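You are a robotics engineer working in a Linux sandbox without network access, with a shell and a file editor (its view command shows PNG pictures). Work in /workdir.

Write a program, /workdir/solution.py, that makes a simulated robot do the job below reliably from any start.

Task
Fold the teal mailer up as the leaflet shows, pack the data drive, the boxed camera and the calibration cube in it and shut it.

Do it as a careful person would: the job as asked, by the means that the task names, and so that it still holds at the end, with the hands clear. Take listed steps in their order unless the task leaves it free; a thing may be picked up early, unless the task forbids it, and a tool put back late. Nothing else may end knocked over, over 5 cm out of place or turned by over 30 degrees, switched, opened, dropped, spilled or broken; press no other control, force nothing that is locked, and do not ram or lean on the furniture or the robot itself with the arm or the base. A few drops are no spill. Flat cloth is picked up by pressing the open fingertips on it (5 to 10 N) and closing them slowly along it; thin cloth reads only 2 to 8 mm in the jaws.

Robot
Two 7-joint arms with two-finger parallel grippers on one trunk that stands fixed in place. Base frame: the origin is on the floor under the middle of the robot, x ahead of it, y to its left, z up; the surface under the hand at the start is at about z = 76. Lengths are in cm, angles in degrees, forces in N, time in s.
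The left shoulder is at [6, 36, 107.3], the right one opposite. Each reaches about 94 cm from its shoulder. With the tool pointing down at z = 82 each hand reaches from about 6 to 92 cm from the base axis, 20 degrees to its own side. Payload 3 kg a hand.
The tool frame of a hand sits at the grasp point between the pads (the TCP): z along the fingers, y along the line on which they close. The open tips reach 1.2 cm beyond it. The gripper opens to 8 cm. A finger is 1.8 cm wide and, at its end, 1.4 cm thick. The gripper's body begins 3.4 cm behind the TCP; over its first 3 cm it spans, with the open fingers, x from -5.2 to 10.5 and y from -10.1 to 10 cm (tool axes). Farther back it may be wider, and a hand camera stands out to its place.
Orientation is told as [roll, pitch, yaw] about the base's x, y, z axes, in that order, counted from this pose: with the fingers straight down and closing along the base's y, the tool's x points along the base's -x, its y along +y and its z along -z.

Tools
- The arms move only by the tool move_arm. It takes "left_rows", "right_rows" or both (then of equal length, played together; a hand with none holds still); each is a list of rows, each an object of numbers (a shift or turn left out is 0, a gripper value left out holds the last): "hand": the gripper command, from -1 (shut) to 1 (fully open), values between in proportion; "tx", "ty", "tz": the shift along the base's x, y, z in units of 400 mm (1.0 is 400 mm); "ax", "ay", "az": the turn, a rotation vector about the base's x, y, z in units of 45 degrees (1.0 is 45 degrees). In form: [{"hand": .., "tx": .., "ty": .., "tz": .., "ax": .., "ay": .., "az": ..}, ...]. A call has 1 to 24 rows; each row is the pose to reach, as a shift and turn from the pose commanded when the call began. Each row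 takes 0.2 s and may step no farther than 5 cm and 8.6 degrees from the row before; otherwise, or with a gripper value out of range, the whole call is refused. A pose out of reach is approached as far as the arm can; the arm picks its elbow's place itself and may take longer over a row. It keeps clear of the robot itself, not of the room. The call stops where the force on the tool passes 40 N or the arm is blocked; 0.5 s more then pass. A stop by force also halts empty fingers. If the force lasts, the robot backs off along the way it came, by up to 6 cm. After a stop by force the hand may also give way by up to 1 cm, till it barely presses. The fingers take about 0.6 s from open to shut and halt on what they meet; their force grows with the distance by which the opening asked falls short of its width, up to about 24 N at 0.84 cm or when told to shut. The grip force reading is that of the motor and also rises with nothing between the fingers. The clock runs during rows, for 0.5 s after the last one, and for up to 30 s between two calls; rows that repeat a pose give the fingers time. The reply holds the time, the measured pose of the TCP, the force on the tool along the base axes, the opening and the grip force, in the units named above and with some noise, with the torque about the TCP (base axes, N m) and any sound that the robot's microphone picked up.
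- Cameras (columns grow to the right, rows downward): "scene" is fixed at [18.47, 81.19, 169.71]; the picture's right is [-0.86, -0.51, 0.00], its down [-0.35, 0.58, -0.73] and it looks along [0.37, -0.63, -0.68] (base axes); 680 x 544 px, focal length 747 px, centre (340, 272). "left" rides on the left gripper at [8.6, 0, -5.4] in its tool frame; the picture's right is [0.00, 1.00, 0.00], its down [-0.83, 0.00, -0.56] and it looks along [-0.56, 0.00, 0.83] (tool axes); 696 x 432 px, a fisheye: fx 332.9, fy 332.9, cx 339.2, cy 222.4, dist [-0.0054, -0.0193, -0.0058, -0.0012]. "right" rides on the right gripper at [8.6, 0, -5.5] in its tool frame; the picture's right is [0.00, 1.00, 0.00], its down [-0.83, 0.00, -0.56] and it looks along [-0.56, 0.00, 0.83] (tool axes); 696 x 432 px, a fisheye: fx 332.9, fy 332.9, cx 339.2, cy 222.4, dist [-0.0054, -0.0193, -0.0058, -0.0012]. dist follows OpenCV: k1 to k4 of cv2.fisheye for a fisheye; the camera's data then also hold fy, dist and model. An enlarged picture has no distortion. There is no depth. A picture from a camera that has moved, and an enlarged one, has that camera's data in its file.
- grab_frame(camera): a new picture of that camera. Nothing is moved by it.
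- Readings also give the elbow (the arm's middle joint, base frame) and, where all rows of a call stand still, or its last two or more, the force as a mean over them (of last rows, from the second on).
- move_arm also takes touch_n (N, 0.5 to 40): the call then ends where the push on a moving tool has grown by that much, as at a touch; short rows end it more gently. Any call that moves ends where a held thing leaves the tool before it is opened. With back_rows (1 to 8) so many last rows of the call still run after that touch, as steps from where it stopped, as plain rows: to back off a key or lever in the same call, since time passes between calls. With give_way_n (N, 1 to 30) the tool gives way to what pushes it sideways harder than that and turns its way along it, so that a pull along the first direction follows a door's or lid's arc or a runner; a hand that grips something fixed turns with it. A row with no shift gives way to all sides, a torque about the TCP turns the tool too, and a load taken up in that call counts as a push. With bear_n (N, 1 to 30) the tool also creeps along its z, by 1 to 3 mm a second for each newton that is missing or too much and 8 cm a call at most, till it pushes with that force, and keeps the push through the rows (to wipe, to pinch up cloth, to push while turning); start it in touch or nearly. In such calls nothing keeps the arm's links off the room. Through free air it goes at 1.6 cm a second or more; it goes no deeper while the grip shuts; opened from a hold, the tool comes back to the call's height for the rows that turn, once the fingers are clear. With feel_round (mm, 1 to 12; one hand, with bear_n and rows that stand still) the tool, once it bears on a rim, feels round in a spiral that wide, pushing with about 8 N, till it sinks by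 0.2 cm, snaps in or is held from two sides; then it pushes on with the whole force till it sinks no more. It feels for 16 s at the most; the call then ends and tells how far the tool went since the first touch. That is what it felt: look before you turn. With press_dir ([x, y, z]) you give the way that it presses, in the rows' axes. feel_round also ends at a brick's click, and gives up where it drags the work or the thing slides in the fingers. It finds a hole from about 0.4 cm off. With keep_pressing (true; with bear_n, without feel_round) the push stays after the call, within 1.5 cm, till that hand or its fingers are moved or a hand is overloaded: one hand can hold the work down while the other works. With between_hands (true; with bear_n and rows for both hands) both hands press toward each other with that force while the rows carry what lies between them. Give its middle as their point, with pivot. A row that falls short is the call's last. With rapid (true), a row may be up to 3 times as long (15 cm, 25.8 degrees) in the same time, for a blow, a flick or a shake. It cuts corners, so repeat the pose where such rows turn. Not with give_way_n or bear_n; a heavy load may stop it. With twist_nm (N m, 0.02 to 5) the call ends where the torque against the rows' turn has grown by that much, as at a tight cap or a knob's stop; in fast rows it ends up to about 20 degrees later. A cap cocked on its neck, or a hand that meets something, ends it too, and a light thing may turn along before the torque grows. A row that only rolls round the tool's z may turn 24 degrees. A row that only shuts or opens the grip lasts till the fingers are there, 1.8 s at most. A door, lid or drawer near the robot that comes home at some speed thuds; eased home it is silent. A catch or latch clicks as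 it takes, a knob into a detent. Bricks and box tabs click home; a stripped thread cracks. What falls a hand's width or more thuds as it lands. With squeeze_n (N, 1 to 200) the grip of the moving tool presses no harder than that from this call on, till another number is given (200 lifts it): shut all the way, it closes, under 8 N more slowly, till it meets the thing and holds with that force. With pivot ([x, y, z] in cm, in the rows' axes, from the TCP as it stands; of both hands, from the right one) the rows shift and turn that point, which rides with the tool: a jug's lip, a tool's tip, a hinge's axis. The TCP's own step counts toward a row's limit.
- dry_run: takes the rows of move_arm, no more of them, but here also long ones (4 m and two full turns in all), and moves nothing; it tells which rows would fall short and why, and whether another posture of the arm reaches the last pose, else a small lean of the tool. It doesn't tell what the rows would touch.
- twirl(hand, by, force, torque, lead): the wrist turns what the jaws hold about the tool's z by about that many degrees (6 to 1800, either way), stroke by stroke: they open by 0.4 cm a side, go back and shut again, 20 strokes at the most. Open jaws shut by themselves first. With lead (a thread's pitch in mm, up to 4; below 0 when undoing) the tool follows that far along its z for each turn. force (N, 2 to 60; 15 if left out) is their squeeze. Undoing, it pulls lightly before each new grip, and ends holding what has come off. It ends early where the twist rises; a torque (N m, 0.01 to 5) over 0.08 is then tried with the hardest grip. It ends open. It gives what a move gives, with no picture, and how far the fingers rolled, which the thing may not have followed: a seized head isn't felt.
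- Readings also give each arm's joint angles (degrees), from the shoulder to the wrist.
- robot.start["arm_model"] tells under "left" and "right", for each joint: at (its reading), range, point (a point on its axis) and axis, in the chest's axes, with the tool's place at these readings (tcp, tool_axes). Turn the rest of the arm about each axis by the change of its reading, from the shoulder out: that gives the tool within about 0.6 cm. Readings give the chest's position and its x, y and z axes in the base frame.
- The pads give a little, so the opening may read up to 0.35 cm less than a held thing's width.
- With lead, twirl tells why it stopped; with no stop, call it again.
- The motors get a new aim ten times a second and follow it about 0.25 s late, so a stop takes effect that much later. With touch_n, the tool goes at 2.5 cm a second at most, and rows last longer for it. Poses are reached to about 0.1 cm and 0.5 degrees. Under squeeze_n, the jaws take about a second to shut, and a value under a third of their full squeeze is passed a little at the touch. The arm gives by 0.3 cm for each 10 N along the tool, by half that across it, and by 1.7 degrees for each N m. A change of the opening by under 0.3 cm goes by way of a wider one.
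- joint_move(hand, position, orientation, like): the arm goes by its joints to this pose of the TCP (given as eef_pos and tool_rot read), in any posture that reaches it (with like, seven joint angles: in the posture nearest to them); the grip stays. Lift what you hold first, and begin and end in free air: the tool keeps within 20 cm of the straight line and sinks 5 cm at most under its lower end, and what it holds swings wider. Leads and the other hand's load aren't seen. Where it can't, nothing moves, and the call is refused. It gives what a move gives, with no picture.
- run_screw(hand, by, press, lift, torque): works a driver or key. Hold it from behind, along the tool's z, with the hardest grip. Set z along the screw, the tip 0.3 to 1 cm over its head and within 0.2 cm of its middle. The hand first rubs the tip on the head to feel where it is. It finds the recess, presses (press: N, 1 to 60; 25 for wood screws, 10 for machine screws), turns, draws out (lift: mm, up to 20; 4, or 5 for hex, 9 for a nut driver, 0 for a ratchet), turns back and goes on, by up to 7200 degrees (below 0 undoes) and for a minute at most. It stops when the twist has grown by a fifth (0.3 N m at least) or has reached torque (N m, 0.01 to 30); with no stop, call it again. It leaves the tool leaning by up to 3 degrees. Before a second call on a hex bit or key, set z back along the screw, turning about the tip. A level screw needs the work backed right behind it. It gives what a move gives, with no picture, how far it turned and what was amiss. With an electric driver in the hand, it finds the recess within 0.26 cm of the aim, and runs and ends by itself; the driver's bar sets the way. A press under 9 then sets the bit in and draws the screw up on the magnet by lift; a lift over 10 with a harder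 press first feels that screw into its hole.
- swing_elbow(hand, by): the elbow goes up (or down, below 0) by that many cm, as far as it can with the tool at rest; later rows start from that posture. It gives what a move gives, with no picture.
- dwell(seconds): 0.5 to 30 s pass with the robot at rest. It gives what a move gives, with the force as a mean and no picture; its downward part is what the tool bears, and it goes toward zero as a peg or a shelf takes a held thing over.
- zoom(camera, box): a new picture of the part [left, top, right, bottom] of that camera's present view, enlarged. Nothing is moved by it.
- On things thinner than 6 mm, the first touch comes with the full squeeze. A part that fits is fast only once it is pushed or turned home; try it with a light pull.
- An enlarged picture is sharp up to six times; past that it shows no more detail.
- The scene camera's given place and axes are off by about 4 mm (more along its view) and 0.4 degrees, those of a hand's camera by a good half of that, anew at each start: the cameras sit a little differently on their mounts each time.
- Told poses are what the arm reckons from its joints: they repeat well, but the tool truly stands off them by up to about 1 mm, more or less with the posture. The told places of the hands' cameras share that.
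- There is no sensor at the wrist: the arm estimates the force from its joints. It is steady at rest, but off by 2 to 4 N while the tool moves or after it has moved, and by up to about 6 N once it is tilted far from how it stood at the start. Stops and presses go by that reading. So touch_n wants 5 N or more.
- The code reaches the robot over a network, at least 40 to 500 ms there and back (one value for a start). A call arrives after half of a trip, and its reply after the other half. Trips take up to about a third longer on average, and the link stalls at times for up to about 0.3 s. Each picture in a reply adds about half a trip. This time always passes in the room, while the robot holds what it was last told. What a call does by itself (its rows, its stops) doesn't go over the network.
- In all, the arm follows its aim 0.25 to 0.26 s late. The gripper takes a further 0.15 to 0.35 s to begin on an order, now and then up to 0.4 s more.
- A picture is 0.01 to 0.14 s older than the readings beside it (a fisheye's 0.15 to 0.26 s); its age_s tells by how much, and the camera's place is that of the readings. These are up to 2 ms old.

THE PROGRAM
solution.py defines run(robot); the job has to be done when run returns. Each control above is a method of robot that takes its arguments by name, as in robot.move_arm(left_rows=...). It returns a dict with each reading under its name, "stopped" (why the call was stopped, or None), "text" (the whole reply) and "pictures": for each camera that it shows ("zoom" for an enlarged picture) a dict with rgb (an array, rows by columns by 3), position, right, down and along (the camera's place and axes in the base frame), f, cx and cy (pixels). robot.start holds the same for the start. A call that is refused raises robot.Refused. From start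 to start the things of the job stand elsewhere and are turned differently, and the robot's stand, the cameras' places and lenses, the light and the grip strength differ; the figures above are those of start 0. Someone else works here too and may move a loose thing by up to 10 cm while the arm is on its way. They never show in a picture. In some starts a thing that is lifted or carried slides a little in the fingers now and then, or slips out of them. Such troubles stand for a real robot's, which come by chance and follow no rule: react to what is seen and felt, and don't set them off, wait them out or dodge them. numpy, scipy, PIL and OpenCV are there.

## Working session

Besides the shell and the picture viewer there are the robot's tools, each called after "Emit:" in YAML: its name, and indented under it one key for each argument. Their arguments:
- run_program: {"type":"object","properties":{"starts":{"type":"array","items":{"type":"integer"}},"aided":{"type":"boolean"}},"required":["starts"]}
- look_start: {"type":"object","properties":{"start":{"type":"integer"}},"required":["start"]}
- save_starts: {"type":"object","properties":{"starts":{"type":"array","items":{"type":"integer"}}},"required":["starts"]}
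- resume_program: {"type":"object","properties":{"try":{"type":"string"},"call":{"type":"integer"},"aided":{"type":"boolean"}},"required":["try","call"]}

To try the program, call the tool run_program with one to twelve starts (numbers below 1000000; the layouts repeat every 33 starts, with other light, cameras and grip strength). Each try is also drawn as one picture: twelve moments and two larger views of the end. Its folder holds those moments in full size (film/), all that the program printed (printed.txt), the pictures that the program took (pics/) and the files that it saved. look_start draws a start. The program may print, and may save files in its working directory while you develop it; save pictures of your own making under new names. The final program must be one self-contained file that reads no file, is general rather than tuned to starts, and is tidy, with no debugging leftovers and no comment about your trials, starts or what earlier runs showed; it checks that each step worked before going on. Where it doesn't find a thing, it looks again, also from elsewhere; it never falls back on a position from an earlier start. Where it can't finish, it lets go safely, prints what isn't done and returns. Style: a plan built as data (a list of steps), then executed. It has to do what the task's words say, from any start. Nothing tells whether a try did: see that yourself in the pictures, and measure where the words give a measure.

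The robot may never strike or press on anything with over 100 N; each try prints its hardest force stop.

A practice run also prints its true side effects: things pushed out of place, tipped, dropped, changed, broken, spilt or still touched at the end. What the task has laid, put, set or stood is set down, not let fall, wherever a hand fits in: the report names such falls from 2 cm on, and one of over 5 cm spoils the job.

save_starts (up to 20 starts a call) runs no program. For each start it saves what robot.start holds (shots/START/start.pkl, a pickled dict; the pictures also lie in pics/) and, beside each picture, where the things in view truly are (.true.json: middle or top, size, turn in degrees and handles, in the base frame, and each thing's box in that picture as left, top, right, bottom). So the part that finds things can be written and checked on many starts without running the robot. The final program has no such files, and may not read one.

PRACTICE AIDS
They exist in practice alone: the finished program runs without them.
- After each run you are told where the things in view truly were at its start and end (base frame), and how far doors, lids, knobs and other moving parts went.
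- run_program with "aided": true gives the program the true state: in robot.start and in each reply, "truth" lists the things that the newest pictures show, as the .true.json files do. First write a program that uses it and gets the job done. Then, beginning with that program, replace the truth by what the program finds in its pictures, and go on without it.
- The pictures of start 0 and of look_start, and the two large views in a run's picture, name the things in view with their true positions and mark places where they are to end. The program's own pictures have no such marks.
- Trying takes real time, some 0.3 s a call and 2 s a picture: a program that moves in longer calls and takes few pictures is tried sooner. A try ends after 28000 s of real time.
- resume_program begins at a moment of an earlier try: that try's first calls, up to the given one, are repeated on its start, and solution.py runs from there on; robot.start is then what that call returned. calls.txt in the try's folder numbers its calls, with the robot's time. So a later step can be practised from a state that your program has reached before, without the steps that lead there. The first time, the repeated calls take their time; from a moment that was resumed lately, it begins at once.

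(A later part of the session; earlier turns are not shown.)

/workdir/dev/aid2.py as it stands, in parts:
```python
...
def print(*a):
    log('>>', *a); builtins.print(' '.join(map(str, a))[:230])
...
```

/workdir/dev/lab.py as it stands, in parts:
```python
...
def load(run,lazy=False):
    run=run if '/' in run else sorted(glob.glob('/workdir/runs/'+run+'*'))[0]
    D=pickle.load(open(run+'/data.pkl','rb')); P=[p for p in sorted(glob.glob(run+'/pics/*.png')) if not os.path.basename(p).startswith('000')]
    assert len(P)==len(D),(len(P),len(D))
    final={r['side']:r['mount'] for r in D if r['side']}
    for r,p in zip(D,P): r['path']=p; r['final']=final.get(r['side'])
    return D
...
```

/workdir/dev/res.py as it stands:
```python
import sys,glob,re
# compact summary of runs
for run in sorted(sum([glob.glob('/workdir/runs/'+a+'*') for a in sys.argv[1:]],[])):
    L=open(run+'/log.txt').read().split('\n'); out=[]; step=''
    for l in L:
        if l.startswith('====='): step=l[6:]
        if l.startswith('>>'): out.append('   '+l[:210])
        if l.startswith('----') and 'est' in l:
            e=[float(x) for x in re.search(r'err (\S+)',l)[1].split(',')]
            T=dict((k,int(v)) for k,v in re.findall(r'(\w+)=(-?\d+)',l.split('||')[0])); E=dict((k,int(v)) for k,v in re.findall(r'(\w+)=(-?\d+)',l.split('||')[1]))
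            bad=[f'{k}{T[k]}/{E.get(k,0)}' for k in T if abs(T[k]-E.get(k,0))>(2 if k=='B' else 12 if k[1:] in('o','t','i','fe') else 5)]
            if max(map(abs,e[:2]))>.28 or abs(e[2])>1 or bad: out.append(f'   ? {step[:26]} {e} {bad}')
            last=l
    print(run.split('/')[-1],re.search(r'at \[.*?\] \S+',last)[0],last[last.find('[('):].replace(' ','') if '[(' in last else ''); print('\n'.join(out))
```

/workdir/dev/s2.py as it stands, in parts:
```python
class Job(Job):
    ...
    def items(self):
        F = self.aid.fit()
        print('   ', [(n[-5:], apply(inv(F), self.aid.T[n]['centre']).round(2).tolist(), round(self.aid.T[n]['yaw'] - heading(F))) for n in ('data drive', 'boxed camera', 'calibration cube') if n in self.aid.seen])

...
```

Emit:
run_program:
  starts: [45,49,39,34,69,78,42,48]
  aided: true

```text
start 45: the program ran to its end; ended at 753 s after 381 calls; force stops 0; side effects: none; picture: runs/067_start45/film.png
truly, at the start (base frame, cm): teal mailer middle [66.5, 30.2, 76.1], turned -86.0 degrees; data drive middle [76.9, -2.7, 77.3], turned 85.0 degrees; teal mailer inside top [66.9, 30.2, 76.3], turned -86.0 degrees; boxed camera middle [69.4, -2.7, 77.7], turned 92.0 degrees; calibration cube middle [83.9, -2.8, 77.8], turned 101.0 degrees; post tray middle [76.9, -2.7, 76.6], turned 89.0 degrees; toy eggplant middle [87.2, -19.7, 77.6], turned -81.0 degrees; teal mailer front wall middle [58.0, 29.6, 76.1], turned to 0.0 degrees (shut 90.0, open 0.0); teal mailer right front ear middle [59.0, 18.1, 76.1], turned to -0.0 degrees (shut 90.0, open 0.0); teal mailer left front ear middle [57.3, 41.0, 76.1], turned to -0.0 degrees (shut 90.0, open 0.0); toy carrot middle [93.6, -27.9, 78.0], turned -20.0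 degrees; teal mailer right outer wall middle [67.4, 18.0, 76.1], turned to -0.0 degrees (shut 90.0, open 0.0); teal mailer left outer wall middle [65.6, 42.4, 76.1], turned to -0.0 degrees (shut 90.0, open 0.0); teal mailer right inner wall middle [67.9, 11.6, 76.1], turned to 0.0 degrees (shut 90.0, open 0.0); teal mailer right wall top middle [67.6, 14.7, 76.1], turned to 0.0 degrees (shut 90.0, open 0.0); teal mailer left wall top middle [65.4, 45.6, 76.1], turned to 0.0 degrees (shut 90.0, open 0.0)
truly, at the end (base frame, cm): teal mailer right wall top middle [55.5, 15.1, 82.0], turned to 79.7 degrees (shut 90.0, open 0.0); teal mailer left wall top middle [56.2, 33.1, 82.0], turned to 87.5 degrees (shut 90.0, open 0.0); teal mailer lid middle [55.9, 24.1, 81.7], turned to 91.1 degrees (shut 90.0, open 0.0); teal mailer right lid wing middle [55.6, 15.9, 79.6], turned to 90.5 degrees (shut 90.0, open 0.0); teal mailer left lid wing middle [56.2, 32.3, 79.6], turned to 88.9 degrees (shut 90.0, open 0.0); teal mailer right inner wall middle [55.5, 15.5, 79.2], turned to 99.5 degrees (shut 90.0, open 0.0); teal mailer right outer wall middle [55.5, 14.8, 79.1], turned to 89.6 degrees (shut 90.0, open 0.0); teal mailer left inner wall middle [56.2, 32.7, 79.1], turned to 91.8 degrees (shut 90.0, open 0.0); teal mailer left outer wall middle [56.2, 33.5, 79.1], turned to 89.5 degrees (shut 90.0, open 0.0); teal mailer back wall middle [61.4, 23.9, 79.1], turned to 91.3 degrees (shut 90.0, open 0.0); teal mailer front wall middle [50.1, 24.3, 79.0], turned to 88.1 degrees (shut 90.0, open 0.0); teal mailer tuck flap middle [50.4, 24.3, 78.9], turned to 88.4 degrees (shut 90.0, open 0.0); post tray middle [76.9, -2.7, 76.6], turned 89.0 degrees
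truly, parts that move: teal mailer front wall turns from 90 (shut) to 0 (open) degrees: 0 at the start, 0 to 144.4 on the way, 88.1 at the end; teal mailer right front ear turns from 90 (shut) to 0 (open) degrees: -0 at the start, -17.8 to 162.1 on the way, 89.5 at the end; teal mailer left front ear turns from 90 (shut) to 0 (open) degrees: -0 at the start, -17.8 to 161.4 on the way, 89.5 at the end; teal mailer right outer wall turns from 90 (shut) to 0 (open) degrees: -0 at the start, -0 to 90.5 on the way, 89.6 at the end; teal mailer left outer wall turns from 90 (shut) to 0 (open) degrees: -0 at the start, -0.2 to 90.6 on the way, 89.5 at the end; teal mailer right inner wall turns from 90 (shut) to 0 (open) degrees: 0 at the start, 0 to 109.5 on the way, 99.5 at the end; teal mailer right wall top turns from 90 (shut) to 0 (open) degrees: 0 at the start, -0.5 to 81.7 on the way, 79.7 at the end; teal mailer left wall top turns from 90 (shut) to 0 (open) degrees: 0 at the start, -0.5 to 89.3 on the way, 87.5 at the end
The mailer is folded, packed and shut.

start 49: the program ran to its end; ended at 860 s after 406 calls; force stops 0; side effects: none; picture: runs/067_start49/film.png
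truly, at the start (base frame, cm): teal mailer middle [59.6, 7.4, 76.1], turned -98.0 degrees; data drive middle [61.7, -27.6, 77.3], turned 85.0 degrees; teal mailer inside top [60.0, 7.4, 76.3], turned -98.0 degrees; boxed camera middle [54.2, -27.4, 77.7], turned 92.0 degrees; calibration cube middle [68.7, -27.8, 77.8], turned 101.0 degrees; teal mailer front wall middle [51.1, 8.6, 76.1], turned to 0.0 degrees (shut 90.0, open 0.0); post tray middle [61.7, -27.6, 76.6], turned 89.0 degrees; teal mailer left front ear middle [52.8, 19.9, 76.1], turned to -0.0 degrees (shut 90.0, open 0.0); teal mailer left outer wall middle [61.2, 19.6, 76.1], turned to -0.0 degrees (shut 90.0, open 0.0); teal mailer right front ear middle [49.7, -2.8, 76.1], turned to -0.0 degrees (shut 90.0, open 0.0); teal mailer left wall top middle [61.6, 22.8, 76.1], turned to 0.0 degrees (shut 90.0, open 0.0); teal mailer left inner wall middle [62.1, 25.9, 76.1], turned to 0.0 degrees (shut 90.0, open 0.0); teal mailer back wall middle [68.1, 6.3, 76.1], turned to -0.0 degrees (shut 90.0, open 0.0); teal mailer right outer wall middle [58.0, -4.7, 76.1], turned to -0.0 degrees (shut 90.0, open 0.0); toy eggplant middle [82.2, -34.7, 77.6], turned -81.0 degrees; teal mailer left back ear middle [69.4, 17.7, 76.1], turned to 0.0 degrees (shut 90.0, open 0.0)
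truly, at the end (base frame, cm): teal mailer right wall top middle [53.5, -0.4, 82.0], turned to 81.9 degrees (shut 90.0, open 0.0); teal mailer left wall top middle [54.9, 17.6, 82.0], turned to 84.8 degrees (shut 90.0, open 0.0); teal mailer lid middle [54.2, 8.6, 81.7], turned to 91.1 degrees (shut 90.0, open 0.0); teal mailer right lid wing middle [53.5, 0.4, 79.6], turned to 90.9 degrees (shut 90.0, open 0.0); teal mailer left lid wing middle [54.9, 16.7, 79.6], turned to 91.9 degrees (shut 90.0, open 0.0); teal mailer right inner wall middle [53.5, 0.0, 79.2], turned to 97.3 degrees (shut 90.0, open 0.0); teal mailer right outer wall middle [53.4, -0.7, 79.1], turned to 89.6 degrees (shut 90.0, open 0.0); teal mailer left inner wall middle [54.9, 17.2, 79.2], turned to 94.4 degrees (shut 90.0, open 0.0); teal mailer left outer wall middle [55.0, 17.9, 79.1], turned to 89.6 degrees (shut 90.0, open 0.0); teal mailer left front ear middle [51.7, 17.8, 79.0], turned to 89.8 degrees (shut 90.0, open 0.0); teal mailer back wall middle [59.8, 8.1, 79.1], turned to 91.3 degrees (shut 90.0, open 0.0); teal mailer front wall middle [48.5, 9.1, 79.0], turned to 88.2 degrees (shut 90.0, open 0.0); teal mailer tuck flap middle [48.8, 9.0, 78.9], turned to 88.4 degrees (shut 90.0, open 0.0)
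truly, parts that move: teal mailer front wall turns from 90 (shut) to 0 (open) degrees: 0 at the start, 0 to 144.4 on the way, 88.2 at the end; teal mailer left front ear turns from 90 (shut) to 0 (open) degrees: -0 at the start, -17.6 to 157.9 on the way, 89.8 at the end; teal mailer left outer wall turns from 90 (shut) to 0 (open) degrees: -0 at the start, -0 to 90.5 on the way, 89.6 at the end; teal mailer right front ear turns from 90 (shut) to 0 (open) degrees: -0 at the start, -17.6 to 159.9 on the way, 89.5 at the end; teal mailer left wall top turns from 90 (shut) to 0 (open) degrees: 0 at the start, -0.4 to 85.1 on the way, 84.8 at the end; teal mailer left inner wall turns from 90 (shut) to 0 (open) degrees: 0 at the start, 0 to 109.3 on the way, 94.4 at the end; teal mailer back wall turns from 90 (shut) to 0 (open) degrees: -0 at the start, -0 to 146.4 on the way, 91.3 at the end; teal mailer right outer wall turns from 90 (shut) to 0 (open) degrees: -0 at the start, -0 to 90.5 on the way, 89.6 at the end
The mailer is folded, packed and shut.

start 39: the program ran to its end; ended at 737 s after 351 calls; force stops 0; side effects: none; picture: runs/067_start39/film.png
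truly, at the start (base frame, cm): teal mailer middle [43.4, 12.4, 76.1], turned -85.0 degrees; data drive middle [53.1, -28.2, 77.3], turned 97.0 degrees; teal mailer inside top [43.8, 12.4, 76.3], turned -85.0 degrees; boxed camera middle [45.7, -29.7, 77.7], turned 104.0 degrees; calibration cube middle [59.9, -26.9, 77.8], turned 113.0 degrees; teal mailer back wall middle [52.0, 13.1, 76.1], turned to -0.0 degrees (shut 90.0, open 0.0); teal mailer right back ear middle [52.8, 1.6, 76.1], turned to 0.0 degrees (shut 90.0, open 0.0); teal mailer lid middle [60.3, 13.7, 76.1], turned to -0.0 degrees (shut 90.0, open 0.0); teal mailer right lid wing middle [61.3, 3.5, 76.1], turned to 0.0 degrees (shut 90.0, open 0.0); teal mailer right outer wall middle [44.4, 0.2, 76.1], turned to -0.0 degrees (shut 90.0, open 0.0); teal mailer left back ear middle [50.9, 24.5, 76.1], turned to 0.0 degrees (shut 90.0, open 0.0); teal mailer right wall top middle [44.7, -3.1, 76.1], turned to 0.0 degrees (shut 90.0, open 0.0); teal mailer left lid wing middle [59.6, 24.0, 76.1], turned to 0.0 degrees (shut 90.0, open 0.0); teal mailer front wall middle [35.0, 11.7, 76.1], turned to -0.0 degrees (shut 90.0, open 0.0); teal mailer left outer wall middle [42.5, 24.6, 76.1], turned to -0.0 degrees (shut 90.0, open 0.0); teal mailer tuck flap middle [68.3, 14.4, 76.1], turned to -0.0 degrees (shut 90.0, open 0.0)
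truly, at the end (base frame, cm): teal mailer right wall top middle [52.8, 1.0, 82.0], turned to 83.2 degrees (shut 90.0, open 0.0); teal mailer left wall top middle [53.0, 19.1, 82.0], turned to 85.1 degrees (shut 90.0, open 0.0); teal mailer lid middle [52.9, 10.0, 81.7], turned to 91.1 degrees (shut 90.0, open 0.0); teal mailer right lid wing middle [52.8, 1.8, 79.6], turned to 90.0 degrees (shut 90.0, open 0.0); teal mailer left lid wing middle [53.0, 18.2, 79.6], turned to 91.2 degrees (shut 90.0, open 0.0); teal mailer right inner wall middle [52.8, 1.4, 79.2], turned to 96.1 degrees (shut 90.0, open 0.0); teal mailer right outer wall middle [52.8, 0.7, 79.1], turned to 89.6 degrees (shut 90.0, open 0.0); teal mailer left inner wall middle [53.0, 18.7, 79.2], turned to 94.2 degrees (shut 90.0, open 0.0); teal mailer left outer wall middle [53.0, 19.4, 79.1], turned to 89.5 degrees (shut 90.0, open 0.0); teal mailer back wall middle [58.5, 10.0, 79.1], turned to 91.3 degrees (shut 90.0, open 0.0); teal mailer tuck flap middle [47.5, 10.1, 78.9], turned to 88.4 degrees (shut 90.0, open 0.0); teal mailer front wall middle [47.1, 10.1, 79.0], turned to 87.9 degrees (shut 90.0, open 0.0)
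truly, parts that move: teal mailer back wall turns from 90 (shut) to 0 (open) degrees: -0 at the start, -0 to 148 on the way, 91.3 at the end; teal mailer right back ear turns from 90 (shut) to 0 (open) degrees: 0 at the start, -27.8 to 152.9 on the way, 89.5 at the end; teal mailer lid turns from 90 (shut) to 0 (open) degrees: -0 at the start, -2.4 to 91.1 on the way, 91.1 at the end; teal mailer right lid wing turns from 90 (shut) to 0 (open) degrees: 0 at the start, 0 to 156.4 on the way, 90 at the end; teal mailer right outer wall turns from 90 (shut) to 0 (open) degrees: -0 at the start, -0.2 to 90.5 on the way, 89.6 at the end; teal mailer left back ear turns from 90 (shut) to 0 (open) degrees: 0 at the start, -13.1 to 160.3 on the way, 89.5 at the end; teal mailer right wall top turns from 90 (shut) to 0 (open) degrees: 0 at the start, -0.4 to 83.2 on the way, 83.2 at the end; teal mailer left lid wing turns from 90 (shut) to 0 (open) degrees: 0 at the start, 0 to 159.4 on the way, 91.2 at the end
The mailer is folded, packed and shut.

start 34: the program ran to its end; ended at 759 s after 392 calls; force stops 0; side effects: none; picture: runs/067_start34/film.png
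truly, at the start (base frame, cm): teal mailer middle [46.5, 27.2, 76.1], turned -121.0 degrees; data drive middle [60.1, -10.7, 77.3], turned -10.0 degrees; teal mailer inside top [46.8, 27.0, 76.3], turned -121.0 degrees; boxed camera middle [60.8, -3.2, 77.7], turned -2.0 degrees; calibration cube middle [59.4, -17.7, 77.8], turned 7.0 degrees; toy eggplant middle [72.2, -19.7, 77.6], turned -81.0 degrees; post tray middle [60.1, -10.7, 76.6], turned -6.0 degrees; toy carrot middle [78.6, -27.8, 78.0], turned -20.0 degrees; teal mailer left back ear middle [59.6, 32.8, 76.1], turned to 0.0 degrees (shut 90.0, open 0.0); teal mailer left outer wall middle [52.7, 37.8, 76.1], turned to -0.0 degrees (shut 90.0, open 0.0); teal mailer left wall top middle [54.4, 40.5, 76.1], turned to 0.0 degrees (shut 90.0, open 0.0); teal mailer left inner wall middle [56.0, 43.3, 76.1], turned to 0.0 degrees (shut 90.0, open 0.0); toy lemon middle [78.5, -37.8, 78.5], turned -10.0 degrees; teal mailer left lid wing middle [66.4, 27.4, 76.1], turned to 0.0 degrees (shut 90.0, open 0.0); teal mailer back wall middle [53.9, 22.9, 76.1], turned to -0.0 degrees (shut 90.0, open 0.0); teal mailer left front ear middle [45.1, 41.4, 76.1], turned to -0.0 degrees (shut 90.0, open 0.0)
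truly, at the end (base frame, cm): teal mailer right wall top middle [52.6, 11.7, 82.0], turned to 84.7 degrees (shut 90.0, open 0.0); teal mailer left wall top middle [52.7, 29.8, 82.0], turned to 85.8 degrees (shut 90.0, open 0.0); teal mailer lid middle [52.7, 20.7, 81.7], turned to 91.1 degrees (shut 90.0, open 0.0); teal mailer right lid wing middle [52.7, 12.6, 79.6], turned to 90.4 degrees (shut 90.0, open 0.0); teal mailer left lid wing middle [52.7, 28.9, 79.6], turned to 90.4 degrees (shut 90.0, open 0.0); teal mailer right inner wall middle [52.6, 12.1, 79.2], turned to 94.5 degrees (shut 90.0, open 0.0); teal mailer right outer wall middle [52.6, 11.4, 79.1], turned to 89.5 degrees (shut 90.0, open 0.0); teal mailer left inner wall middle [52.7, 29.4, 79.2], turned to 93.5 degrees (shut 90.0, open 0.0); teal mailer left outer wall middle [52.7, 30.1, 79.1], turned to 89.5 degrees (shut 90.0, open 0.0); teal mailer back wall middle [58.2, 20.7, 79.1], turned to 91.3 degrees (shut 90.0, open 0.0); teal mailer tuck flap middle [47.3, 20.7, 78.9], turned to 88.4 degrees (shut 90.0, open 0.0); teal mailer front wall middle [46.9, 20.7, 79.0], turned to 87.8 degrees (shut 90.0, open 0.0); post tray middle [60.1, -10.7, 76.6], turned -5.0 degrees
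truly, parts that move: teal mailer left back ear turns from 90 (shut) to 0 (open) degrees: 0 at the start, -14 to 158.6 on the way, 89.5 at the end; teal mailer left outer wall turns from 90 (shut) to 0 (open) degrees: -0 at the start, -0 to 90.6 on the way, 89.5 at the end; teal mailer left wall top turns from 90 (shut) to 0 (open) degrees: 0 at the start, -0.4 to 86 on the way, 85.8 at the end; teal mailer left inner wall turns from 90 (shut) to 0 (open) degrees: 0 at the start, 0 to 107.2 on the way, 93.5 at the end; teal mailer left lid wing turns from 90 (shut) to 0 (open) degrees: 0 at the start, 0 to 160.9 on the way, 90.4 at the end; teal mailer back wall turns from 90 (shut) to 0 (open) degrees: -0 at the start, -0 to 148.6 on the way, 91.3 at the end; teal mailer left front ear turns from 90 (shut) to 0 (open) degrees: -0 at the start, -12.8 to 159.6 on the way, 89.5 at the end; teal mailer front wall turns from 90 (shut) to 0 (open) degrees: 0 at the start, 0 to 142.5 on the way, 87.8 at the end
pack the boxed camera: stopped in row 2 (right hand): the held thing left the tool; the commanded pose is now the measured one
The mailer is folded, packed and shut.

start 69: the program ran to its end; ended at 753 s after 364 calls; force stops 0; side effects: none; picture: runs/067_start69/film.png
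truly, at the start (base frame, cm): teal mailer middle [58.6, 30.5, 76.1], turned -113.0 degrees; data drive middle [60.8, -16.6, 77.3], turned -29.0 degrees; teal mailer inside top [59.0, 30.4, 76.3], turned -113.0 degrees; boxed camera middle [64.0, -9.8, 77.7], turned -22.0 degrees; calibration cube middle [57.9, -23.0, 77.8], turned -13.0 degrees; post tray middle [60.8, -16.6, 76.6], turned -25.0 degrees; teal mailer front wall middle [50.8, 33.9, 76.1], turned to 0.0 degrees (shut 90.0, open 0.0); teal mailer left front ear middle [55.4, 44.4, 76.1], turned to -0.0 degrees (shut 90.0, open 0.0); teal mailer left outer wall middle [63.4, 41.8, 76.1], turned to -0.0 degrees (shut 90.0, open 0.0); teal mailer back wall middle [66.5, 27.2, 76.1], turned to -0.0 degrees (shut 90.0, open 0.0); teal mailer left wall top middle [64.7, 44.8, 76.1], turned to 0.0 degrees (shut 90.0, open 0.0); teal mailer right front ear middle [46.3, 23.3, 76.1], turned to -0.0 degrees (shut 90.0, open 0.0); teal mailer left back ear middle [70.9, 37.8, 76.1], turned to 0.0 degrees (shut 90.0, open 0.0); teal mailer right outer wall middle [53.8, 19.3, 76.1], turned to -0.0 degrees (shut 90.0, open 0.0); teal mailer left inner wall middle [66.0, 47.7, 76.1], turned to 0.0 degrees (shut 90.0, open 0.0); teal mailer right wall top middle [52.5, 16.3, 76.1], turned to 0.0 degrees (shut 90.0, open 0.0)
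truly, at the end (base frame, cm): teal mailer right wall top middle [52.2, 6.9, 82.0], turned to 82.3 degrees (shut 90.0, open 0.0); teal mailer left wall top middle [52.1, 24.9, 82.0], turned to 87.9 degrees (shut 90.0, open 0.0); teal mailer lid middle [52.1, 15.9, 81.7], turned to 91.1 degrees (shut 90.0, open 0.0); teal mailer left lid wing middle [52.1, 24.1, 79.6], turned to 90.1 degrees (shut 90.0, open 0.0); teal mailer right lid wing middle [52.2, 7.7, 79.6], turned to 91.5 degrees (shut 90.0, open 0.0); teal mailer right inner wall middle [52.2, 7.2, 79.2], turned to 97.0 degrees (shut 90.0, open 0.0); teal mailer left outer wall middle [52.1, 25.2, 79.1], turned to 89.5 degrees (shut 90.0, open 0.0); teal mailer left inner wall middle [52.1, 24.5, 79.1], turned to 91.4 degrees (shut 90.0, open 0.0); teal mailer right outer wall middle [52.2, 6.5, 79.1], turned to 89.6 degrees (shut 90.0, open 0.0); teal mailer back wall middle [57.7, 15.9, 79.1], turned to 91.3 degrees (shut 90.0, open 0.0); teal mailer front wall middle [46.4, 15.8, 79.0], turned to 88.2 degrees (shut 90.0, open 0.0); post tray middle [60.8, -16.6, 76.6], turned -25.0 degrees
truly, parts that move: teal mailer front wall turns from 90 (shut) to 0 (open) degrees: 0 at the start, -1.7 to 145.2 on the way, 88.2 at the end; teal mailer left front ear turns from 90 (shut) to 0 (open) degrees: -0 at the start, -19.8 to 159.8 on the way, 89.9 at the end; teal mailer left outer wall turns from 90 (shut) to 0 (open) degrees: -0 at the start, -0.8 to 90.6 on the way, 89.5 at the end; teal mailer back wall turns from 90 (shut) to 0 (open) degrees: -0 at the start, -0 to 148 on the way, 91.3 at the end; teal mailer left wall top turns from 90 (shut) to 0 (open) degrees: 0 at the start, -0.4 to 89.3 on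 the way, 87.9 at the end; teal mailer right front ear turns from 90 (shut) to 0 (open) degrees: -0 at the start, -19.8 to 164.3 on the way, 89.5 at the end; teal mailer left back ear turns from 90 (shut) to 0 (open) degrees: 0 at the start, -13.3 to 157.8 on the way, 89.9 at the end; teal mailer right outer wall turns from 90 (shut) to 0 (open) degrees: -0 at the start, -0 to 90.5 on the way, 89.6 at the end
The mailer is folded, packed and shut.

start 78: the program ran to its end; ended at 919 s after 380 calls; force stops 0; side effects: none; picture: runs/067_start78/film.png
truly, at the start (base frame, cm): teal mailer middle [66.5, 30.2, 76.1], turned -86.0 degrees; data drive middle [76.9, -2.7, 77.3], turned 85.0 degrees; teal mailer inside top [66.9, 30.2, 76.3], turned -86.0 degrees; boxed camera middle [69.4, -2.7, 77.7], turned 92.0 degrees; calibration cube middle [83.9, -2.8, 77.8], turned 101.0 degrees; teal mailer front wall middle [58.0, 29.6, 76.1], turned to 0.0 degrees (shut 90.0, open 0.0); teal mailer left front ear middle [57.3, 41.0, 76.1], turned to -0.0 degrees (shut 90.0, open 0.0); teal mailer right front ear middle [59.0, 18.1, 76.1], turned to -0.0 degrees (shut 90.0, open 0.0); teal mailer left outer wall middle [65.6, 42.4, 76.1], turned to -0.0 degrees (shut 90.0, open 0.0); teal mailer left wall top middle [65.4, 45.6, 76.1], turned to 0.0 degrees (shut 90.0, open 0.0); teal mailer right outer wall middle [67.4, 18.0, 76.1], turned to -0.0 degrees (shut 90.0, open 0.0); teal mailer left inner wall middle [65.2, 48.8, 76.1], turned to 0.0 degrees (shut 90.0, open 0.0); teal mailer right wall top middle [67.6, 14.7, 76.1], turned to 0.0 degrees (shut 90.0, open 0.0); teal mailer back wall middle [75.1, 30.8, 76.1], turned to -0.0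 degrees (shut 90.0, open 0.0); teal mailer left back ear middle [74.1, 42.3, 76.1], turned to 0.0 degrees (shut 90.0, open 0.0); teal mailer right inner wall middle [67.9, 11.6, 76.1], turned to 0.0 degrees (shut 90.0, open 0.0)
truly, at the end (base frame, cm): teal mailer left wall top middle [57.0, 32.8, 82.0], turned to 84.7 degrees (shut 90.0, open 0.0); teal mailer right wall top middle [55.8, 14.8, 82.0], turned to 88.0 degrees (shut 90.0, open 0.0); teal mailer lid middle [56.4, 23.8, 81.7], turned to 91.1 degrees (shut 90.0, open 0.0); teal mailer right lid wing middle [55.9, 15.6, 79.6], turned to 89.9 degrees (shut 90.0, open 0.0); teal mailer left lid wing middle [57.0, 31.9, 79.6], turned to 91.8 degrees (shut 90.0, open 0.0); teal mailer left inner wall middle [57.0, 32.5, 79.2], turned to 94.5 degrees (shut 90.0, open 0.0); teal mailer right inner wall middle [55.8, 15.2, 79.1], turned to 91.3 degrees (shut 90.0, open 0.0); teal mailer right outer wall middle [55.7, 14.5, 79.1], turned to 89.5 degrees (shut 90.0, open 0.0); teal mailer left outer wall middle [57.0, 33.2, 79.1], turned to 89.5 degrees (shut 90.0, open 0.0); teal mailer back wall middle [62.0, 23.4, 79.1], turned to 91.3 degrees (shut 90.0, open 0.0); teal mailer tuck flap middle [51.0, 24.2, 78.9], turned to 88.4 degrees (shut 90.0, open 0.0); teal mailer front wall middle [50.7, 24.2, 79.0], turned to 87.7 degrees (shut 90.0, open 0.0); post tray middle [76.9, -2.7, 76.6], turned 89.0 degrees
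truly, parts that move: teal mailer front wall turns from 90 (shut) to 0 (open) degrees: 0 at the start, 0 to 139.5 on the way, 87.7 at the end; teal mailer left front ear turns from 90 (shut) to 0 (open) degrees: -0 at the start, -6.7 to 160.2 on the way, 89.5 at the end; teal mailer right front ear turns from 90 (shut) to 0 (open) degrees: -0 at the start, -6.7 to 161.9 on the way, 89.7 at the end; teal mailer left outer wall turns from 90 (shut) to 0 (open) degrees: -0 at the start, -0.5 to 90.5 on the way, 89.5 at the end; teal mailer left wall top turns from 90 (shut) to 0 (open) degrees: 0 at the start, -0.4 to 84.9 on the way, 84.7 at the end; teal mailer right outer wall turns from 90 (shut) to 0 (open) degrees: -0 at the start, -0 to 90.5 on the way, 89.5 at the end; teal mailer left inner wall turns from 90 (shut) to 0 (open) degrees: 0 at the start, 0 to 106.9 on the way, 94.5 at the end; teal mailer right wall top turns from 90 (shut) to 0 (open) degrees: 0 at the start, -0.4 to 88.8 on the way, 88 at the end
The mailer is folded, packed and shut.

start 42: the program ran to its end; ended at 915 s after 409 calls; force stops 0; side effects: none; picture: runs/067_start42/film.png
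truly, at the start (base frame, cm): teal mailer middle [63.6, 14.8, 76.1], turned -85.0 degrees; data drive middle [71.8, -26.9, 77.3], turned -18.0 degrees; teal mailer inside top [64.0, 14.8, 76.3], turned -85.0 degrees; boxed camera middle [73.6, -19.6, 77.7], turned -11.0 degrees; calibration cube middle [70.1, -33.7, 77.8], turned -2.0 degrees; post tray middle [71.8, -26.9, 76.6], turned -14.0 degrees; teal mailer front wall middle [55.1, 14.1, 76.1], turned to -0.0 degrees (shut 90.0, open 0.0); teal mailer left front ear middle [54.2, 25.6, 76.1], turned to -0.0 degrees (shut 90.0, open 0.0); teal mailer left outer wall middle [62.6, 27.0, 76.1], turned to -0.0 degrees (shut 90.0, open 0.0); teal mailer left wall top middle [62.3, 30.2, 76.1], turned to 0.0 degrees (shut 90.0, open 0.0); teal mailer back wall middle [72.1, 15.5, 76.1], turned to -0.0 degrees (shut 90.0, open 0.0); teal mailer left back ear middle [71.0, 26.9, 76.1], turned to 0.0 degrees (shut 90.0, open 0.0); teal mailer right front ear middle [56.1, 2.7, 76.1], turned to -0.0 degrees (shut 90.0, open 0.0); teal mailer left inner wall middle [62.0, 33.4, 76.1], turned to 0.0 degrees (shut 90.0, open 0.0); teal mailer right outer wall middle [64.6, 2.6, 76.1], turned to -0.0 degrees (shut 90.0, open 0.0); teal mailer right wall top middle [64.8, -0.6, 76.1], turned to 0.0 degrees (shut 90.0, open 0.0)
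truly, at the end (base frame, cm): teal mailer right wall top middle [59.7, -0.4, 82.0], turned to 82.2 degrees (shut 90.0, open 0.0); teal mailer left wall top middle [59.8, 17.6, 82.0], turned to 81.3 degrees (shut 90.0, open 0.0); teal mailer lid middle [59.8, 8.6, 81.8], turned to 90.4 degrees (shut 90.0, open 0.0); teal mailer right lid wing middle [59.7, 0.4, 79.7], turned to 90.6 degrees (shut 90.0, open 0.0); teal mailer left lid wing middle [59.8, 16.8, 79.7], turned to 91.5 degrees (shut 90.0, open 0.0); teal mailer right inner wall middle [59.7, 0.0, 79.2], turned to 97.0 degrees (shut 90.0, open 0.0); teal mailer right outer wall middle [59.7, -0.7, 79.1], turned to 89.6 degrees (shut 90.0, open 0.0); teal mailer left inner wall middle [59.8, 17.3, 79.2], turned to 97.9 degrees (shut 90.0, open 0.0); teal mailer left outer wall middle [59.8, 18.0, 79.1], turned to 89.6 degrees (shut 90.0, open 0.0); teal mailer back wall middle [65.4, 8.6, 79.1], turned to 91.3 degrees (shut 90.0, open 0.0); teal mailer tuck flap middle [54.4, 8.6, 79.1], turned to 89.2 degrees (shut 90.0, open 0.0); teal mailer front wall middle [54.1, 8.7, 79.0], turned to 88.7 degrees (shut 90.0, open 0.0)
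truly, parts that move: teal mailer front wall turns from 90 (shut) to 0 (open) degrees: -0 at the start, -0.2 to 144.2 on the way, 88.7 at the end; teal mailer left front ear turns from 90 (shut) to 0 (open) degrees: -0 at the start, -17.4 to 160.5 on the way, 89.5 at the end; teal mailer left outer wall turns from 90 (shut) to 0 (open) degrees: -0 at the start, -0.3 to 90.6 on the way, 89.6 at the end; teal mailer left wall top turns from 90 (shut) to 0 (open) degrees: 0 at the start, -0.4 to 82.6 on the way, 81.3 at the end; teal mailer back wall turns from 90 (shut) to 0 (open) degrees: -0 at the start, -0 to 147.2 on the way, 91.3 at the end; teal mailer left back ear turns from 90 (shut) to 0 (open) degrees: 0 at the start, -12.4 to 159 on the way, 89.5 at the end; teal mailer right front ear turns from 90 (shut) to 0 (open) degrees: -0 at the start, -17.4 to 162.7 on the way, 89.5 at the end; teal mailer left inner wall turns from 90 (shut) to 0 (open) degrees: 0 at the start, 0 to 111.9 on the way, 97.9 at the end
break the creases of the front and back walls: it found no way there; nothing moved
The mailer is folded, packed and shut.

start 48: the program ran to its end; ended at 773 s after 355 calls; force stops 0; side effects: none; picture: runs/067_start48/film.png
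truly, at the start (base frame, cm): teal mailer middle [48.9, 12.0, 76.1], turned -89.0 degrees; data drive middle [53.2, -29.1, 77.3], turned 45.0 degrees; teal mailer inside top [49.3, 12.1, 76.3], turned -89.0 degrees; boxed camera middle [47.6, -24.2, 77.7], turned 52.0 degrees; calibration cube middle [58.4, -33.8, 77.8], turned 61.0 degrees; teal mailer left back ear middle [57.1, 23.7, 76.1], turned to 0.0 degrees (shut 90.0, open 0.0); teal mailer back wall middle [57.5, 12.2, 76.1], turned to -0.0 degrees (shut 90.0, open 0.0); teal mailer left outer wall middle [48.6, 24.3, 76.1], turned to -0.0 degrees (shut 90.0, open 0.0); teal mailer left wall top middle [48.6, 27.5, 76.1], turned to 0.0 degrees (shut 90.0, open 0.0); teal mailer left lid wing middle [65.7, 22.7, 76.1], turned to 0.0 degrees (shut 90.0, open 0.0); teal mailer lid middle [65.9, 12.4, 76.1], turned to -0.0 degrees (shut 90.0, open 0.0); teal mailer left inner wall middle [48.5, 30.7, 76.1], turned to 0.0 degrees (shut 90.0, open 0.0); teal mailer left front ear middle [40.2, 23.3, 76.1], turned to -0.0 degrees (shut 90.0, open 0.0); teal mailer front wall middle [40.4, 11.9, 76.1], turned to 0.0 degrees (shut 90.0, open 0.0); teal mailer right back ear middle [57.6, 0.8, 76.1], turned to 0.0 degrees (shut 90.0, open 0.0); post tray middle [53.2, -29.1, 76.6], turned 49.0 degrees
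truly, at the end (base frame, cm): teal mailer right wall top middle [49.2, -2.1, 82.0], turned to 85.4 degrees (shut 90.0, open 0.0); teal mailer left wall top middle [49.2, 15.9, 82.0], turned to 82.5 degrees (shut 90.0, open 0.0); teal mailer lid middle [49.2, 6.9, 81.7], turned to 90.8 degrees (shut 90.0, open 0.0); teal mailer right lid wing middle [49.2, -1.2, 79.6], turned to 90.7 degrees (shut 90.0, open 0.0); teal mailer left lid wing middle [49.2, 15.1, 79.6], turned to 91.2 degrees (shut 90.0, open 0.0); teal mailer right inner wall middle [49.2, -1.7, 79.2], turned to 93.8 degrees (shut 90.0, open 0.0); teal mailer right outer wall middle [49.2, -2.4, 79.1], turned to 89.5 degrees (shut 90.0, open 0.0); teal mailer left inner wall middle [49.2, 15.6, 79.2], turned to 96.7 degrees (shut 90.0, open 0.0); teal mailer left outer wall middle [49.2, 16.3, 79.1], turned to 89.6 degrees (shut 90.0, open 0.0); teal mailer back wall middle [54.8, 6.9, 79.1], turned to 91.3 degrees (shut 90.0, open 0.0); teal mailer tuck flap middle [43.8, 6.9, 79.0], turned to 88.7 degrees (shut 90.0, open 0.0); teal mailer front wall middle [43.5, 6.9, 79.0], turned to 87.9 degrees (shut 90.0, open 0.0)
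truly, parts that move: teal mailer left back ear turns from 90 (shut) to 0 (open) degrees: 0 at the start, -27.8 to 158.9 on the way, 89.5 at the end; teal mailer back wall turns from 90 (shut) to 0 (open) degrees: -0 at the start, -0 to 148 on the way, 91.3 at the end; teal mailer left outer wall turns from 90 (shut) to 0 (open) degrees: -0 at the start, -0 to 90.6 on the way, 89.6 at the end; teal mailer left wall top turns from 90 (shut) to 0 (open) degrees: 0 at the start, -0.4 to 82.5 on the way, 82.5 at the end; teal mailer left lid wing turns from 90 (shut) to 0 (open) degrees: 0 at the start, 0 to 158.6 on the way, 91.2 at the end; teal mailer lid turns from 90 (shut) to 0 (open) degrees: -0 at the start, -2.2 to 90.8 on the way, 90.8 at the end; teal mailer left inner wall turns from 90 (shut) to 0 (open) degrees: 0 at the start, 0 to 110.1 on the way, 96.7 at the end; teal mailer left front ear turns from 90 (shut) to 0 (open) degrees: -0 at the start, -19.6 to 159.6 on the way, 89.6 at the end
The mailer is folded, packed and shut.
```

```bash
cd /workdir/dev; python res.py 067; for r in ../runs/067*; do echo -n "${r: -11} "; grep -A200 "===== stand the back wall up" $r/log.txt | grep -m1 -e "----" | sed 's/.*true//; s/\[\]//' ; done
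```

```text
067_start34 at [52.65 20.74] -0.3 [('rive',[0.3,-5.0,0.3],-1),('mera',[0.2,3.3,0.3],0),('cube',[-0.9,-0.5,0.3],0)]
   >> pack the boxed camera: stopped in row 2 (right hand): the held thing left the tool; the commanded pose is now the measured one
   >> The mailer is folded, packed and shut.
067_start39 at [52.9  10.05] -0.6 [('rive',[0.6,-5.0,0.3],0),('mera',[0.3,3.3,0.3],-179),('cube',[-0.9,-0.7,0.3],90)]
   >> The mailer is folded, packed and shut.
067_start42 at [59.75  8.61] -0.3 [('rive',[0.5,-5.1,0.3],0),('mera',[0.4,3.4,0.3],0),('cube',[-1.1,-0.3,0.3],0)]
   >> break the creases of the front and back walls: it found no way there; nothing moved
   >> The mailer is folded, packed and shut.
067_start45 at [55.85 24.1 ] -2.2 [('rive',[0.1,-4.8,0.3],0),('mera',[0.3,3.6,0.3],0),('cube',[-1.3,-0.3,0.3],88)]
   ? fold the left wing in [0.02, -0.15, 0.0] ['Lw88/81']
   ? fold the right wing in [0.03, 0.02, -0.5] ['Lw87/81']
   ? bend the tuck [-0.02, 0.21, -0.2] ['Lw87/81']
   ? shut the lid with the tuck [-0.02, 0.24, -0.2] ['Lw89/81']
   >> The mailer is folded, packed and shut.
067_start48 at [49.22  6.94] -0.1 [('rive',[0.5,-4.8,0.3],0),('mera',[0.2,3.6,0.3],0),('cube',[-1.1,-0.4,0.3],90)]
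   >> The mailer is folded, packed and shut.
067_start49 at [54.2  8.6] -4.9 [('rive',[0.4,-4.9,0.3],0),('mera',[0.3,3.4,0.3],0),('cube',[-1.2,-0.5,0.3],90)]
   ? break the creases of the f [0.47, 0.19, 0.3] []
   ? stand the front wall up [0.33, 0.2, 0.3] []
   >> The mailer is folded, packed and shut.
067_start69 at [52.15 15.85] 0.3 [('rive',[0.4,-4.8,0.3],0),('mera',[0.2,3.6,0.3],0),('cube',[-1.5,-0.3,0.3],1)]
   >> The mailer is folded, packed and shut.
067_start78 at [56.4 23.8] -3.7 [('rive',[0.3,-5.0,0.3],0),('mera',[0.5,3.4,0.3],0),('cube',[-1.3,-0.4,0.3],90)]
   >> slid 0.84 [-0.37  0.    0.18] [-0.    1.28 -0.  ]
   ? fold the left wing in [-0.08, -0.07, -0.0] ['Lw92/84']
   ? fold the right wing in [-0.11, 0.02, -0.4] ['Lw92/84']
   ? bend the tuck [-0.1, 0.25, -0.4] ['Lw92/84']
   ? shut the lid with the tuck [-0.12, 0.28, -0.5] ['Lw92/84']
   >> The mailer is folded, packed and shut.
067_start34  F=83 B=88 Rbe=-14 || est F=84 B=86 Lid=4 Lfe=-6 Lbe=-12 Rfe=-6 Rbe=-12 
067_start39  F=84 B=88 Lfe?-5 Rfe=-5 Rbe=-13 || est F=84 B=86 Lid=4 Lfe=-6 Lbe=-12 Rfe=-6 Rbe=-12 
067_start42  F=84 B=87 Lfe?-5 Rfe=-5 Rbe=-12 || est F=85 B=87 Lid=4 Lfe=-6 Lbe=-12 Rfe=-6 Rbe=-12 
067_start45  F=84 B=88 Lfe?-6 Rfe=-6 Rbe=-13 || est F=85 B=87 Lid=4 Lfe=-6 Lbe=-12 Rfe=-6 Rbe=-12 
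067_start48  F=85 B=88 Lfe?-7 Lbe?-28 Rfe=-7 Rbe=-13 || est F=84 B=86 Lid=4 Lfe=-6 Lbe=-12 Rfe=-6 Rbe=-12 
067_start49  F=84 B=88 Lid=8 Lfe?-6 Rfe=-6 Rbe=-11 || est F=83 B=87 Lid=9 Lfe=-6 Lbe=-12 Rfe=-6 Rbe=-12 
067_start69  F=84 B=88 Lfe?-7 Rfe=-7 Rbe=-13 || est F=85 B=87 Lid=3 Lfe=-6 Lbe=-12 Rfe=-6 Rbe=-12 
067_start78  F=81 B=89 Rbe=-15 || est F=82 B=87 Lid=4 Lfe=-6 Lbe=-12 Rfe=-6 Rbe=-12 
```

```bash
cd /workdir/dev; for r in ../runs/06[4567]*; do grep -B4 -A1 "held thing left" $r/log.txt | grep -B4 -A1 "^#[0-9]* [0-9]*s \(pack\|seat\|lower\).*held thing" | sed "s/^/${r: -7} /; s/| F.*| d/| d/" | cut -c1-200; done
```

```text
_start0 #201 486s pick R[ 0.8 -45  2.1] F[-1 1 1] g6.06 q6:47 | d-0.03,-0.00,0.3 inhand[-0.54 -0.11 0.81] t0
_start0 #202 488s pick R[ 0.8 -45  2.1] F[-1 1 1] g4.47 q6:47 | d-0.03,-0.00,0.3 inhand[-0.51 -0.02 0.82] t0
_start0    gripped True 0.97 [-0.1   0.15 -0.  ]
_start0 #204 489s pack R[ 0.8 -45  5.8] F[-1 1 -1] g4.53 q6:50 | d-0.03,-0.00,0.3
_start0 #205 491s pack R[ 0.8 -45  5.8] F[-0 0 0] g0.00 q6:50 | d-0.03,-0.00,0.3 STOP stopped in row 3 (right hand): the held thing left the tool; the commanded pose is now the measured one
_start0 >> pack the data drive: stopped in row 3 (right hand): the held thing left the tool; the commanded pose is now the measured one
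start14 #203 520s pick R[ 4.5 -36.7  5.4] F[-1 0 0] g6.05 q6:61 | d-0.03,-0.11,-0.2
start14 #204 523s pick R[ 4.5 -36.7  2.1] F[-1 0 -0] g6.05 q6:59 | d-0.03,-0.11,-0.2 inhand[-0.23 0.15 0.77] t0
start14 #205 525s pick R[ 4.5 -36.7  2.1] F[-1 0 0] g4.48 q6:59 | d-0.03,-0.11,-0.2 inhand[-0.24 -0  0.8 ] t0
start14    gripped True 0.99 [ 0.1  -0.11 -0.  ]
start14 #207 528s pack R[ 4.4 -36.6  5.8] F[0 -0 -1] g0.00 q6:61 | d-0.03,-0.11,-0.2 STOP stopped in row 2 (right hand): the held thing left the tool; the commanded pose is now the measured one
start14 >> pack the data drive: stopped in row 2 (right hand): the held thing left the tool; the commanded pose is now the measured one
start34 #257 503s pick R[ 6.5 -31.4  2.2] F[-0 -0 1] g6.10 q6:56 | d0.15,0.06,0.2 inhand[-0.7 -0.29 0.85] t0
start34 #258 504s pick R[ 6.5 -31.3  2.2] F[-0 -0 1] g4.47 q6:55 | d0.15,0.06,0.2 inhand[-0.74 0.01 0.86] t0
start34    gripped True 0.95 [-0.03  0.19  0.  ]
start34 #260 506s pack R[ 6.5 -31.4  5.8] F[-0 -1 -1] g4.47 q6:59 | d0.20,0.06,-0.1 inhand[-0.7  0.01 0.91] t0
start34 #261 508s pack R[-3.6 -24.5  5.8] F[-0 1 0] g0.00 q6:57 | d0.14,0.05,0.0 STOP stopped in row 9 (right hand): the held thing left the tool; the commanded pose is now the measured one
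start34 >> pack the data drive: stopped in row 9 (right hand): the held thing left the tool; the commanded pose is now the measured one
start34 #254 523s pick R[ 6.9 -24  2.8] F[-0 -0 1] g3.57 q6:60 | d0.18,0.02,0.2 inhand[-0.92 0.05 1.06] t0
start34    gripped True 0.89 [ 0.1   0.23 -0.  ]
start34 #256 524s pack R[ 6.9 -24  6.5] F[-0 0 -2] g3.57 q6:63 | d0.18,0.02,0.2 inhand[-0.94 0.01 1.11] t0
start34 #257 527s pack R[-3.8 -17  6.5] F[-1 -0 0] g3.64 q6:61 | d0.18,0.02,0.2
start34 #258 528s seat R[-3.8 -17  6.5] F[0 0 0] g0.00 q6:61 | d0.18,0.02,0.2 STOP stopped in row 2 (right hand): the held thing left the tool; the commanded pose is now the measured one
start34 >> pack the boxed camera: stopped in row 2 (right hand): the held thing left the tool; the commanded pose is now the measured one
```

```bash
cd /workdir/dev; grep -A16 "#258 528s" ../runs/067_start34/log.txt | sed "s/| F.*| d/| d/" | cut -c1-160; python - <<'E'
import json,glob
for f in glob.glob('/workdir/shots/0/pics/*scene*.true.json'):
    for t in json.load(open(f))['things']:
        if 'teal' not in t['name']: print({k:v for k,v in t.items() if k in('name','size','centre')})
E
grep -B12 -A6 "found no way" ../runs/067_start42/log.txt | sed "s/| F.*| d/| d/" | cut -c1-200; grep -n "joint_move" ../runs/067_start42/calls.txt | head -4 | cut -c1-250
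```

```text
#258 528s seat R[-3.8 -17  6.5] F[0 0 0] g0.00 q6:61 | d0.18,0.02,0.2 STOP stopped in row 2 (right hand): the held thing left the tool; the commanded pose is no
>> pack the boxed camera: stopped in row 2 (right hand): the held thing left the tool; the commanded pose is now the measured one
#259 529s let_go L[-2 27.2 23.2] F[-1 0 1] g7.98 q6:82 | d0.18,0.02,0.2
#260 530s let_go L[-2 28.4 30.1] F[-1 0 -1] g7.98 q6:88 | d0.18,0.02,0.2
#261 531s let_go L[-2 28.4 30.1] F[-2 0 -1] g7.98 q6:88 | d0.18,0.02,0.2
#262 532s let_go R[-3.8 -17  6.5] F[0 0 1] g1.50 q6:61 | d0.18,0.02,0.2
#263 533s let_go R[-3.8 -17  13.6] F[0 -1 -1] g1.50 q6:66 | d0.18,0.02,0.2
#264 535s let_go R[-3.8 -17  30 ] F[-1 -0 -1] g1.50 q6:80 | d0.19,0.02,0.1
#265 538s look L[3 11.5 37.8] F[-1 -0 0] g7.98 q6:88 R[ 3 -11.5 37.9] F[-1 -1 -1] g7.96 q6:92 | d0.19,0.03,0.1
   find boxed camera 8 0.67 False
   find boxed camera 8 0.64 False
#268 543s pack L[-2 27.2 23.1] F[-2 -0 -0] g7.98 q6:81 | d0.18,0.05,0.2
#269 546s find R[-9.8 -16.9 30.6] F[0 -2 1] g7.96 q6:78 | d0.18,0.04,0.0
   find boxed camera 24 0.88 [-0.11  0.24  0.  ] -0.0
#271 548s pick R[-4.5 -16.6 25.4] F[-0 0 0] g7.96 q6:75 | d0.18,0.04,0.0
#272 550s pick R[-4.4 -16.6 11.4] F[1 0 0] g7.96 q6:63 | d0.17,0.03,0.2
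   find boxed camera 11 0.97 [-0.04  0.27  0.  ] 0.2
{'name': 'data drive', 'centre': [54.7, -36.3, 77.3], 'size': [8.0, 4.5, 1.8]}
{'name': 'boxed camera', 'centre': [57.4, -29.3, 77.7], 'size': [10.0, 3.6, 2.6]}
{'name': 'calibration cube', 'centre': [52.2, -42.8, 77.8], 'size': [2.8, 2.8, 2.8]}
{'name': 'post tray', 'centre': [54.7, -36.3, 76.6], 'size': [15.0, 24.0, 1.2]}
#9 18s survey L[-2.1 27.2 23.2] F[0 -0 1] g7.99 q6:51 | | d0.58,0.17,-0.3
#10 22s survey R[-5.5 -1.4 38.5] F[2 1 1] g7.99 q6:85 | | d0.57,0.17,-0.3
#12 26s survey R[ 3 -11.5 37.8] F[1 2 -1] g7.99 q6:80 | | d0.57,0.17,-0.3
#13 29s survey L[3 11.5 37.9] F[0 1 0] g7.99 q6:71 | | d0.58,0.17,-0.3
---- True at [63.57 14.82] 4.7 err -0.06,-0.04,-0.1 true  || est  []
===== break the creases of the front and back walls
#16 34s press joint L[2.4 11.4 37.8] F[-1 0 -0] g7.99 q6:71 | | d0.06,0.04,0.1
#17 37s press L[14.2 6.8 14.5] F[-0 1 2] g7.99 q6:50 | | d0.06,0.03,0.1
#18 38s press L[14.2 6.9 14.5] F[1 0 2] g7.99 q6:50 | | d0.06,0.03,0.1
#20 40s press L[14.2 4.8 2.5] F[0 0 1] g7.99 q6:40 | | d0.06,0.03,0.1
#21 42s press L[14.3 4.9 1.7] F[1 -1 1] g7.99 q6:40 | | d0.06,0.04,0.0 STOP stopped in row 6 (left hand): the force on the tool changed by as much as was asked; the commanded pose now li
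#22 44s press L[14.3 4.9 1.7] F[-8 1 22] g7.99 q6:40 | | d0.08,0.03,0.0
>> break the creases of the front and back walls: it found no way there; nothing moved
#23 46s let_go L[14.3 4.9 1.7] F[-9 1 25] g7.99 q6:40 | | d0.09,0.03,-0.0
#24 47s let_go L[14.3 7.3 7 ] F[-1 -0 0] g7.99 q6:43 | | d0.07,0.14,0.1
#25 49s let_go L[14.2 7.3 29.9] F[-0 0 -1] g7.99 q6:66 | | d0.07,0.14,0.1
#26 52s look L[2.9 11.5 37.8] F[-1 -0 1] g7.99 q6:70 | | d0.06,0.12,0.1
#29 57s press L[14.1 6.9 14.5] F[0 -2 0] g7.99 q6:49 | | d0.06,0.01,0.1
#30 58s press L[14.1 7 14.5] F[0 -1 0] g7.99 q6:49 | | d0.06,0.01,0.1
16:16 34.5 s joint_move
35:35 68.0 s joint_move
86:86 171.3 s joint_move
94:94 203.1 s joint_move
```

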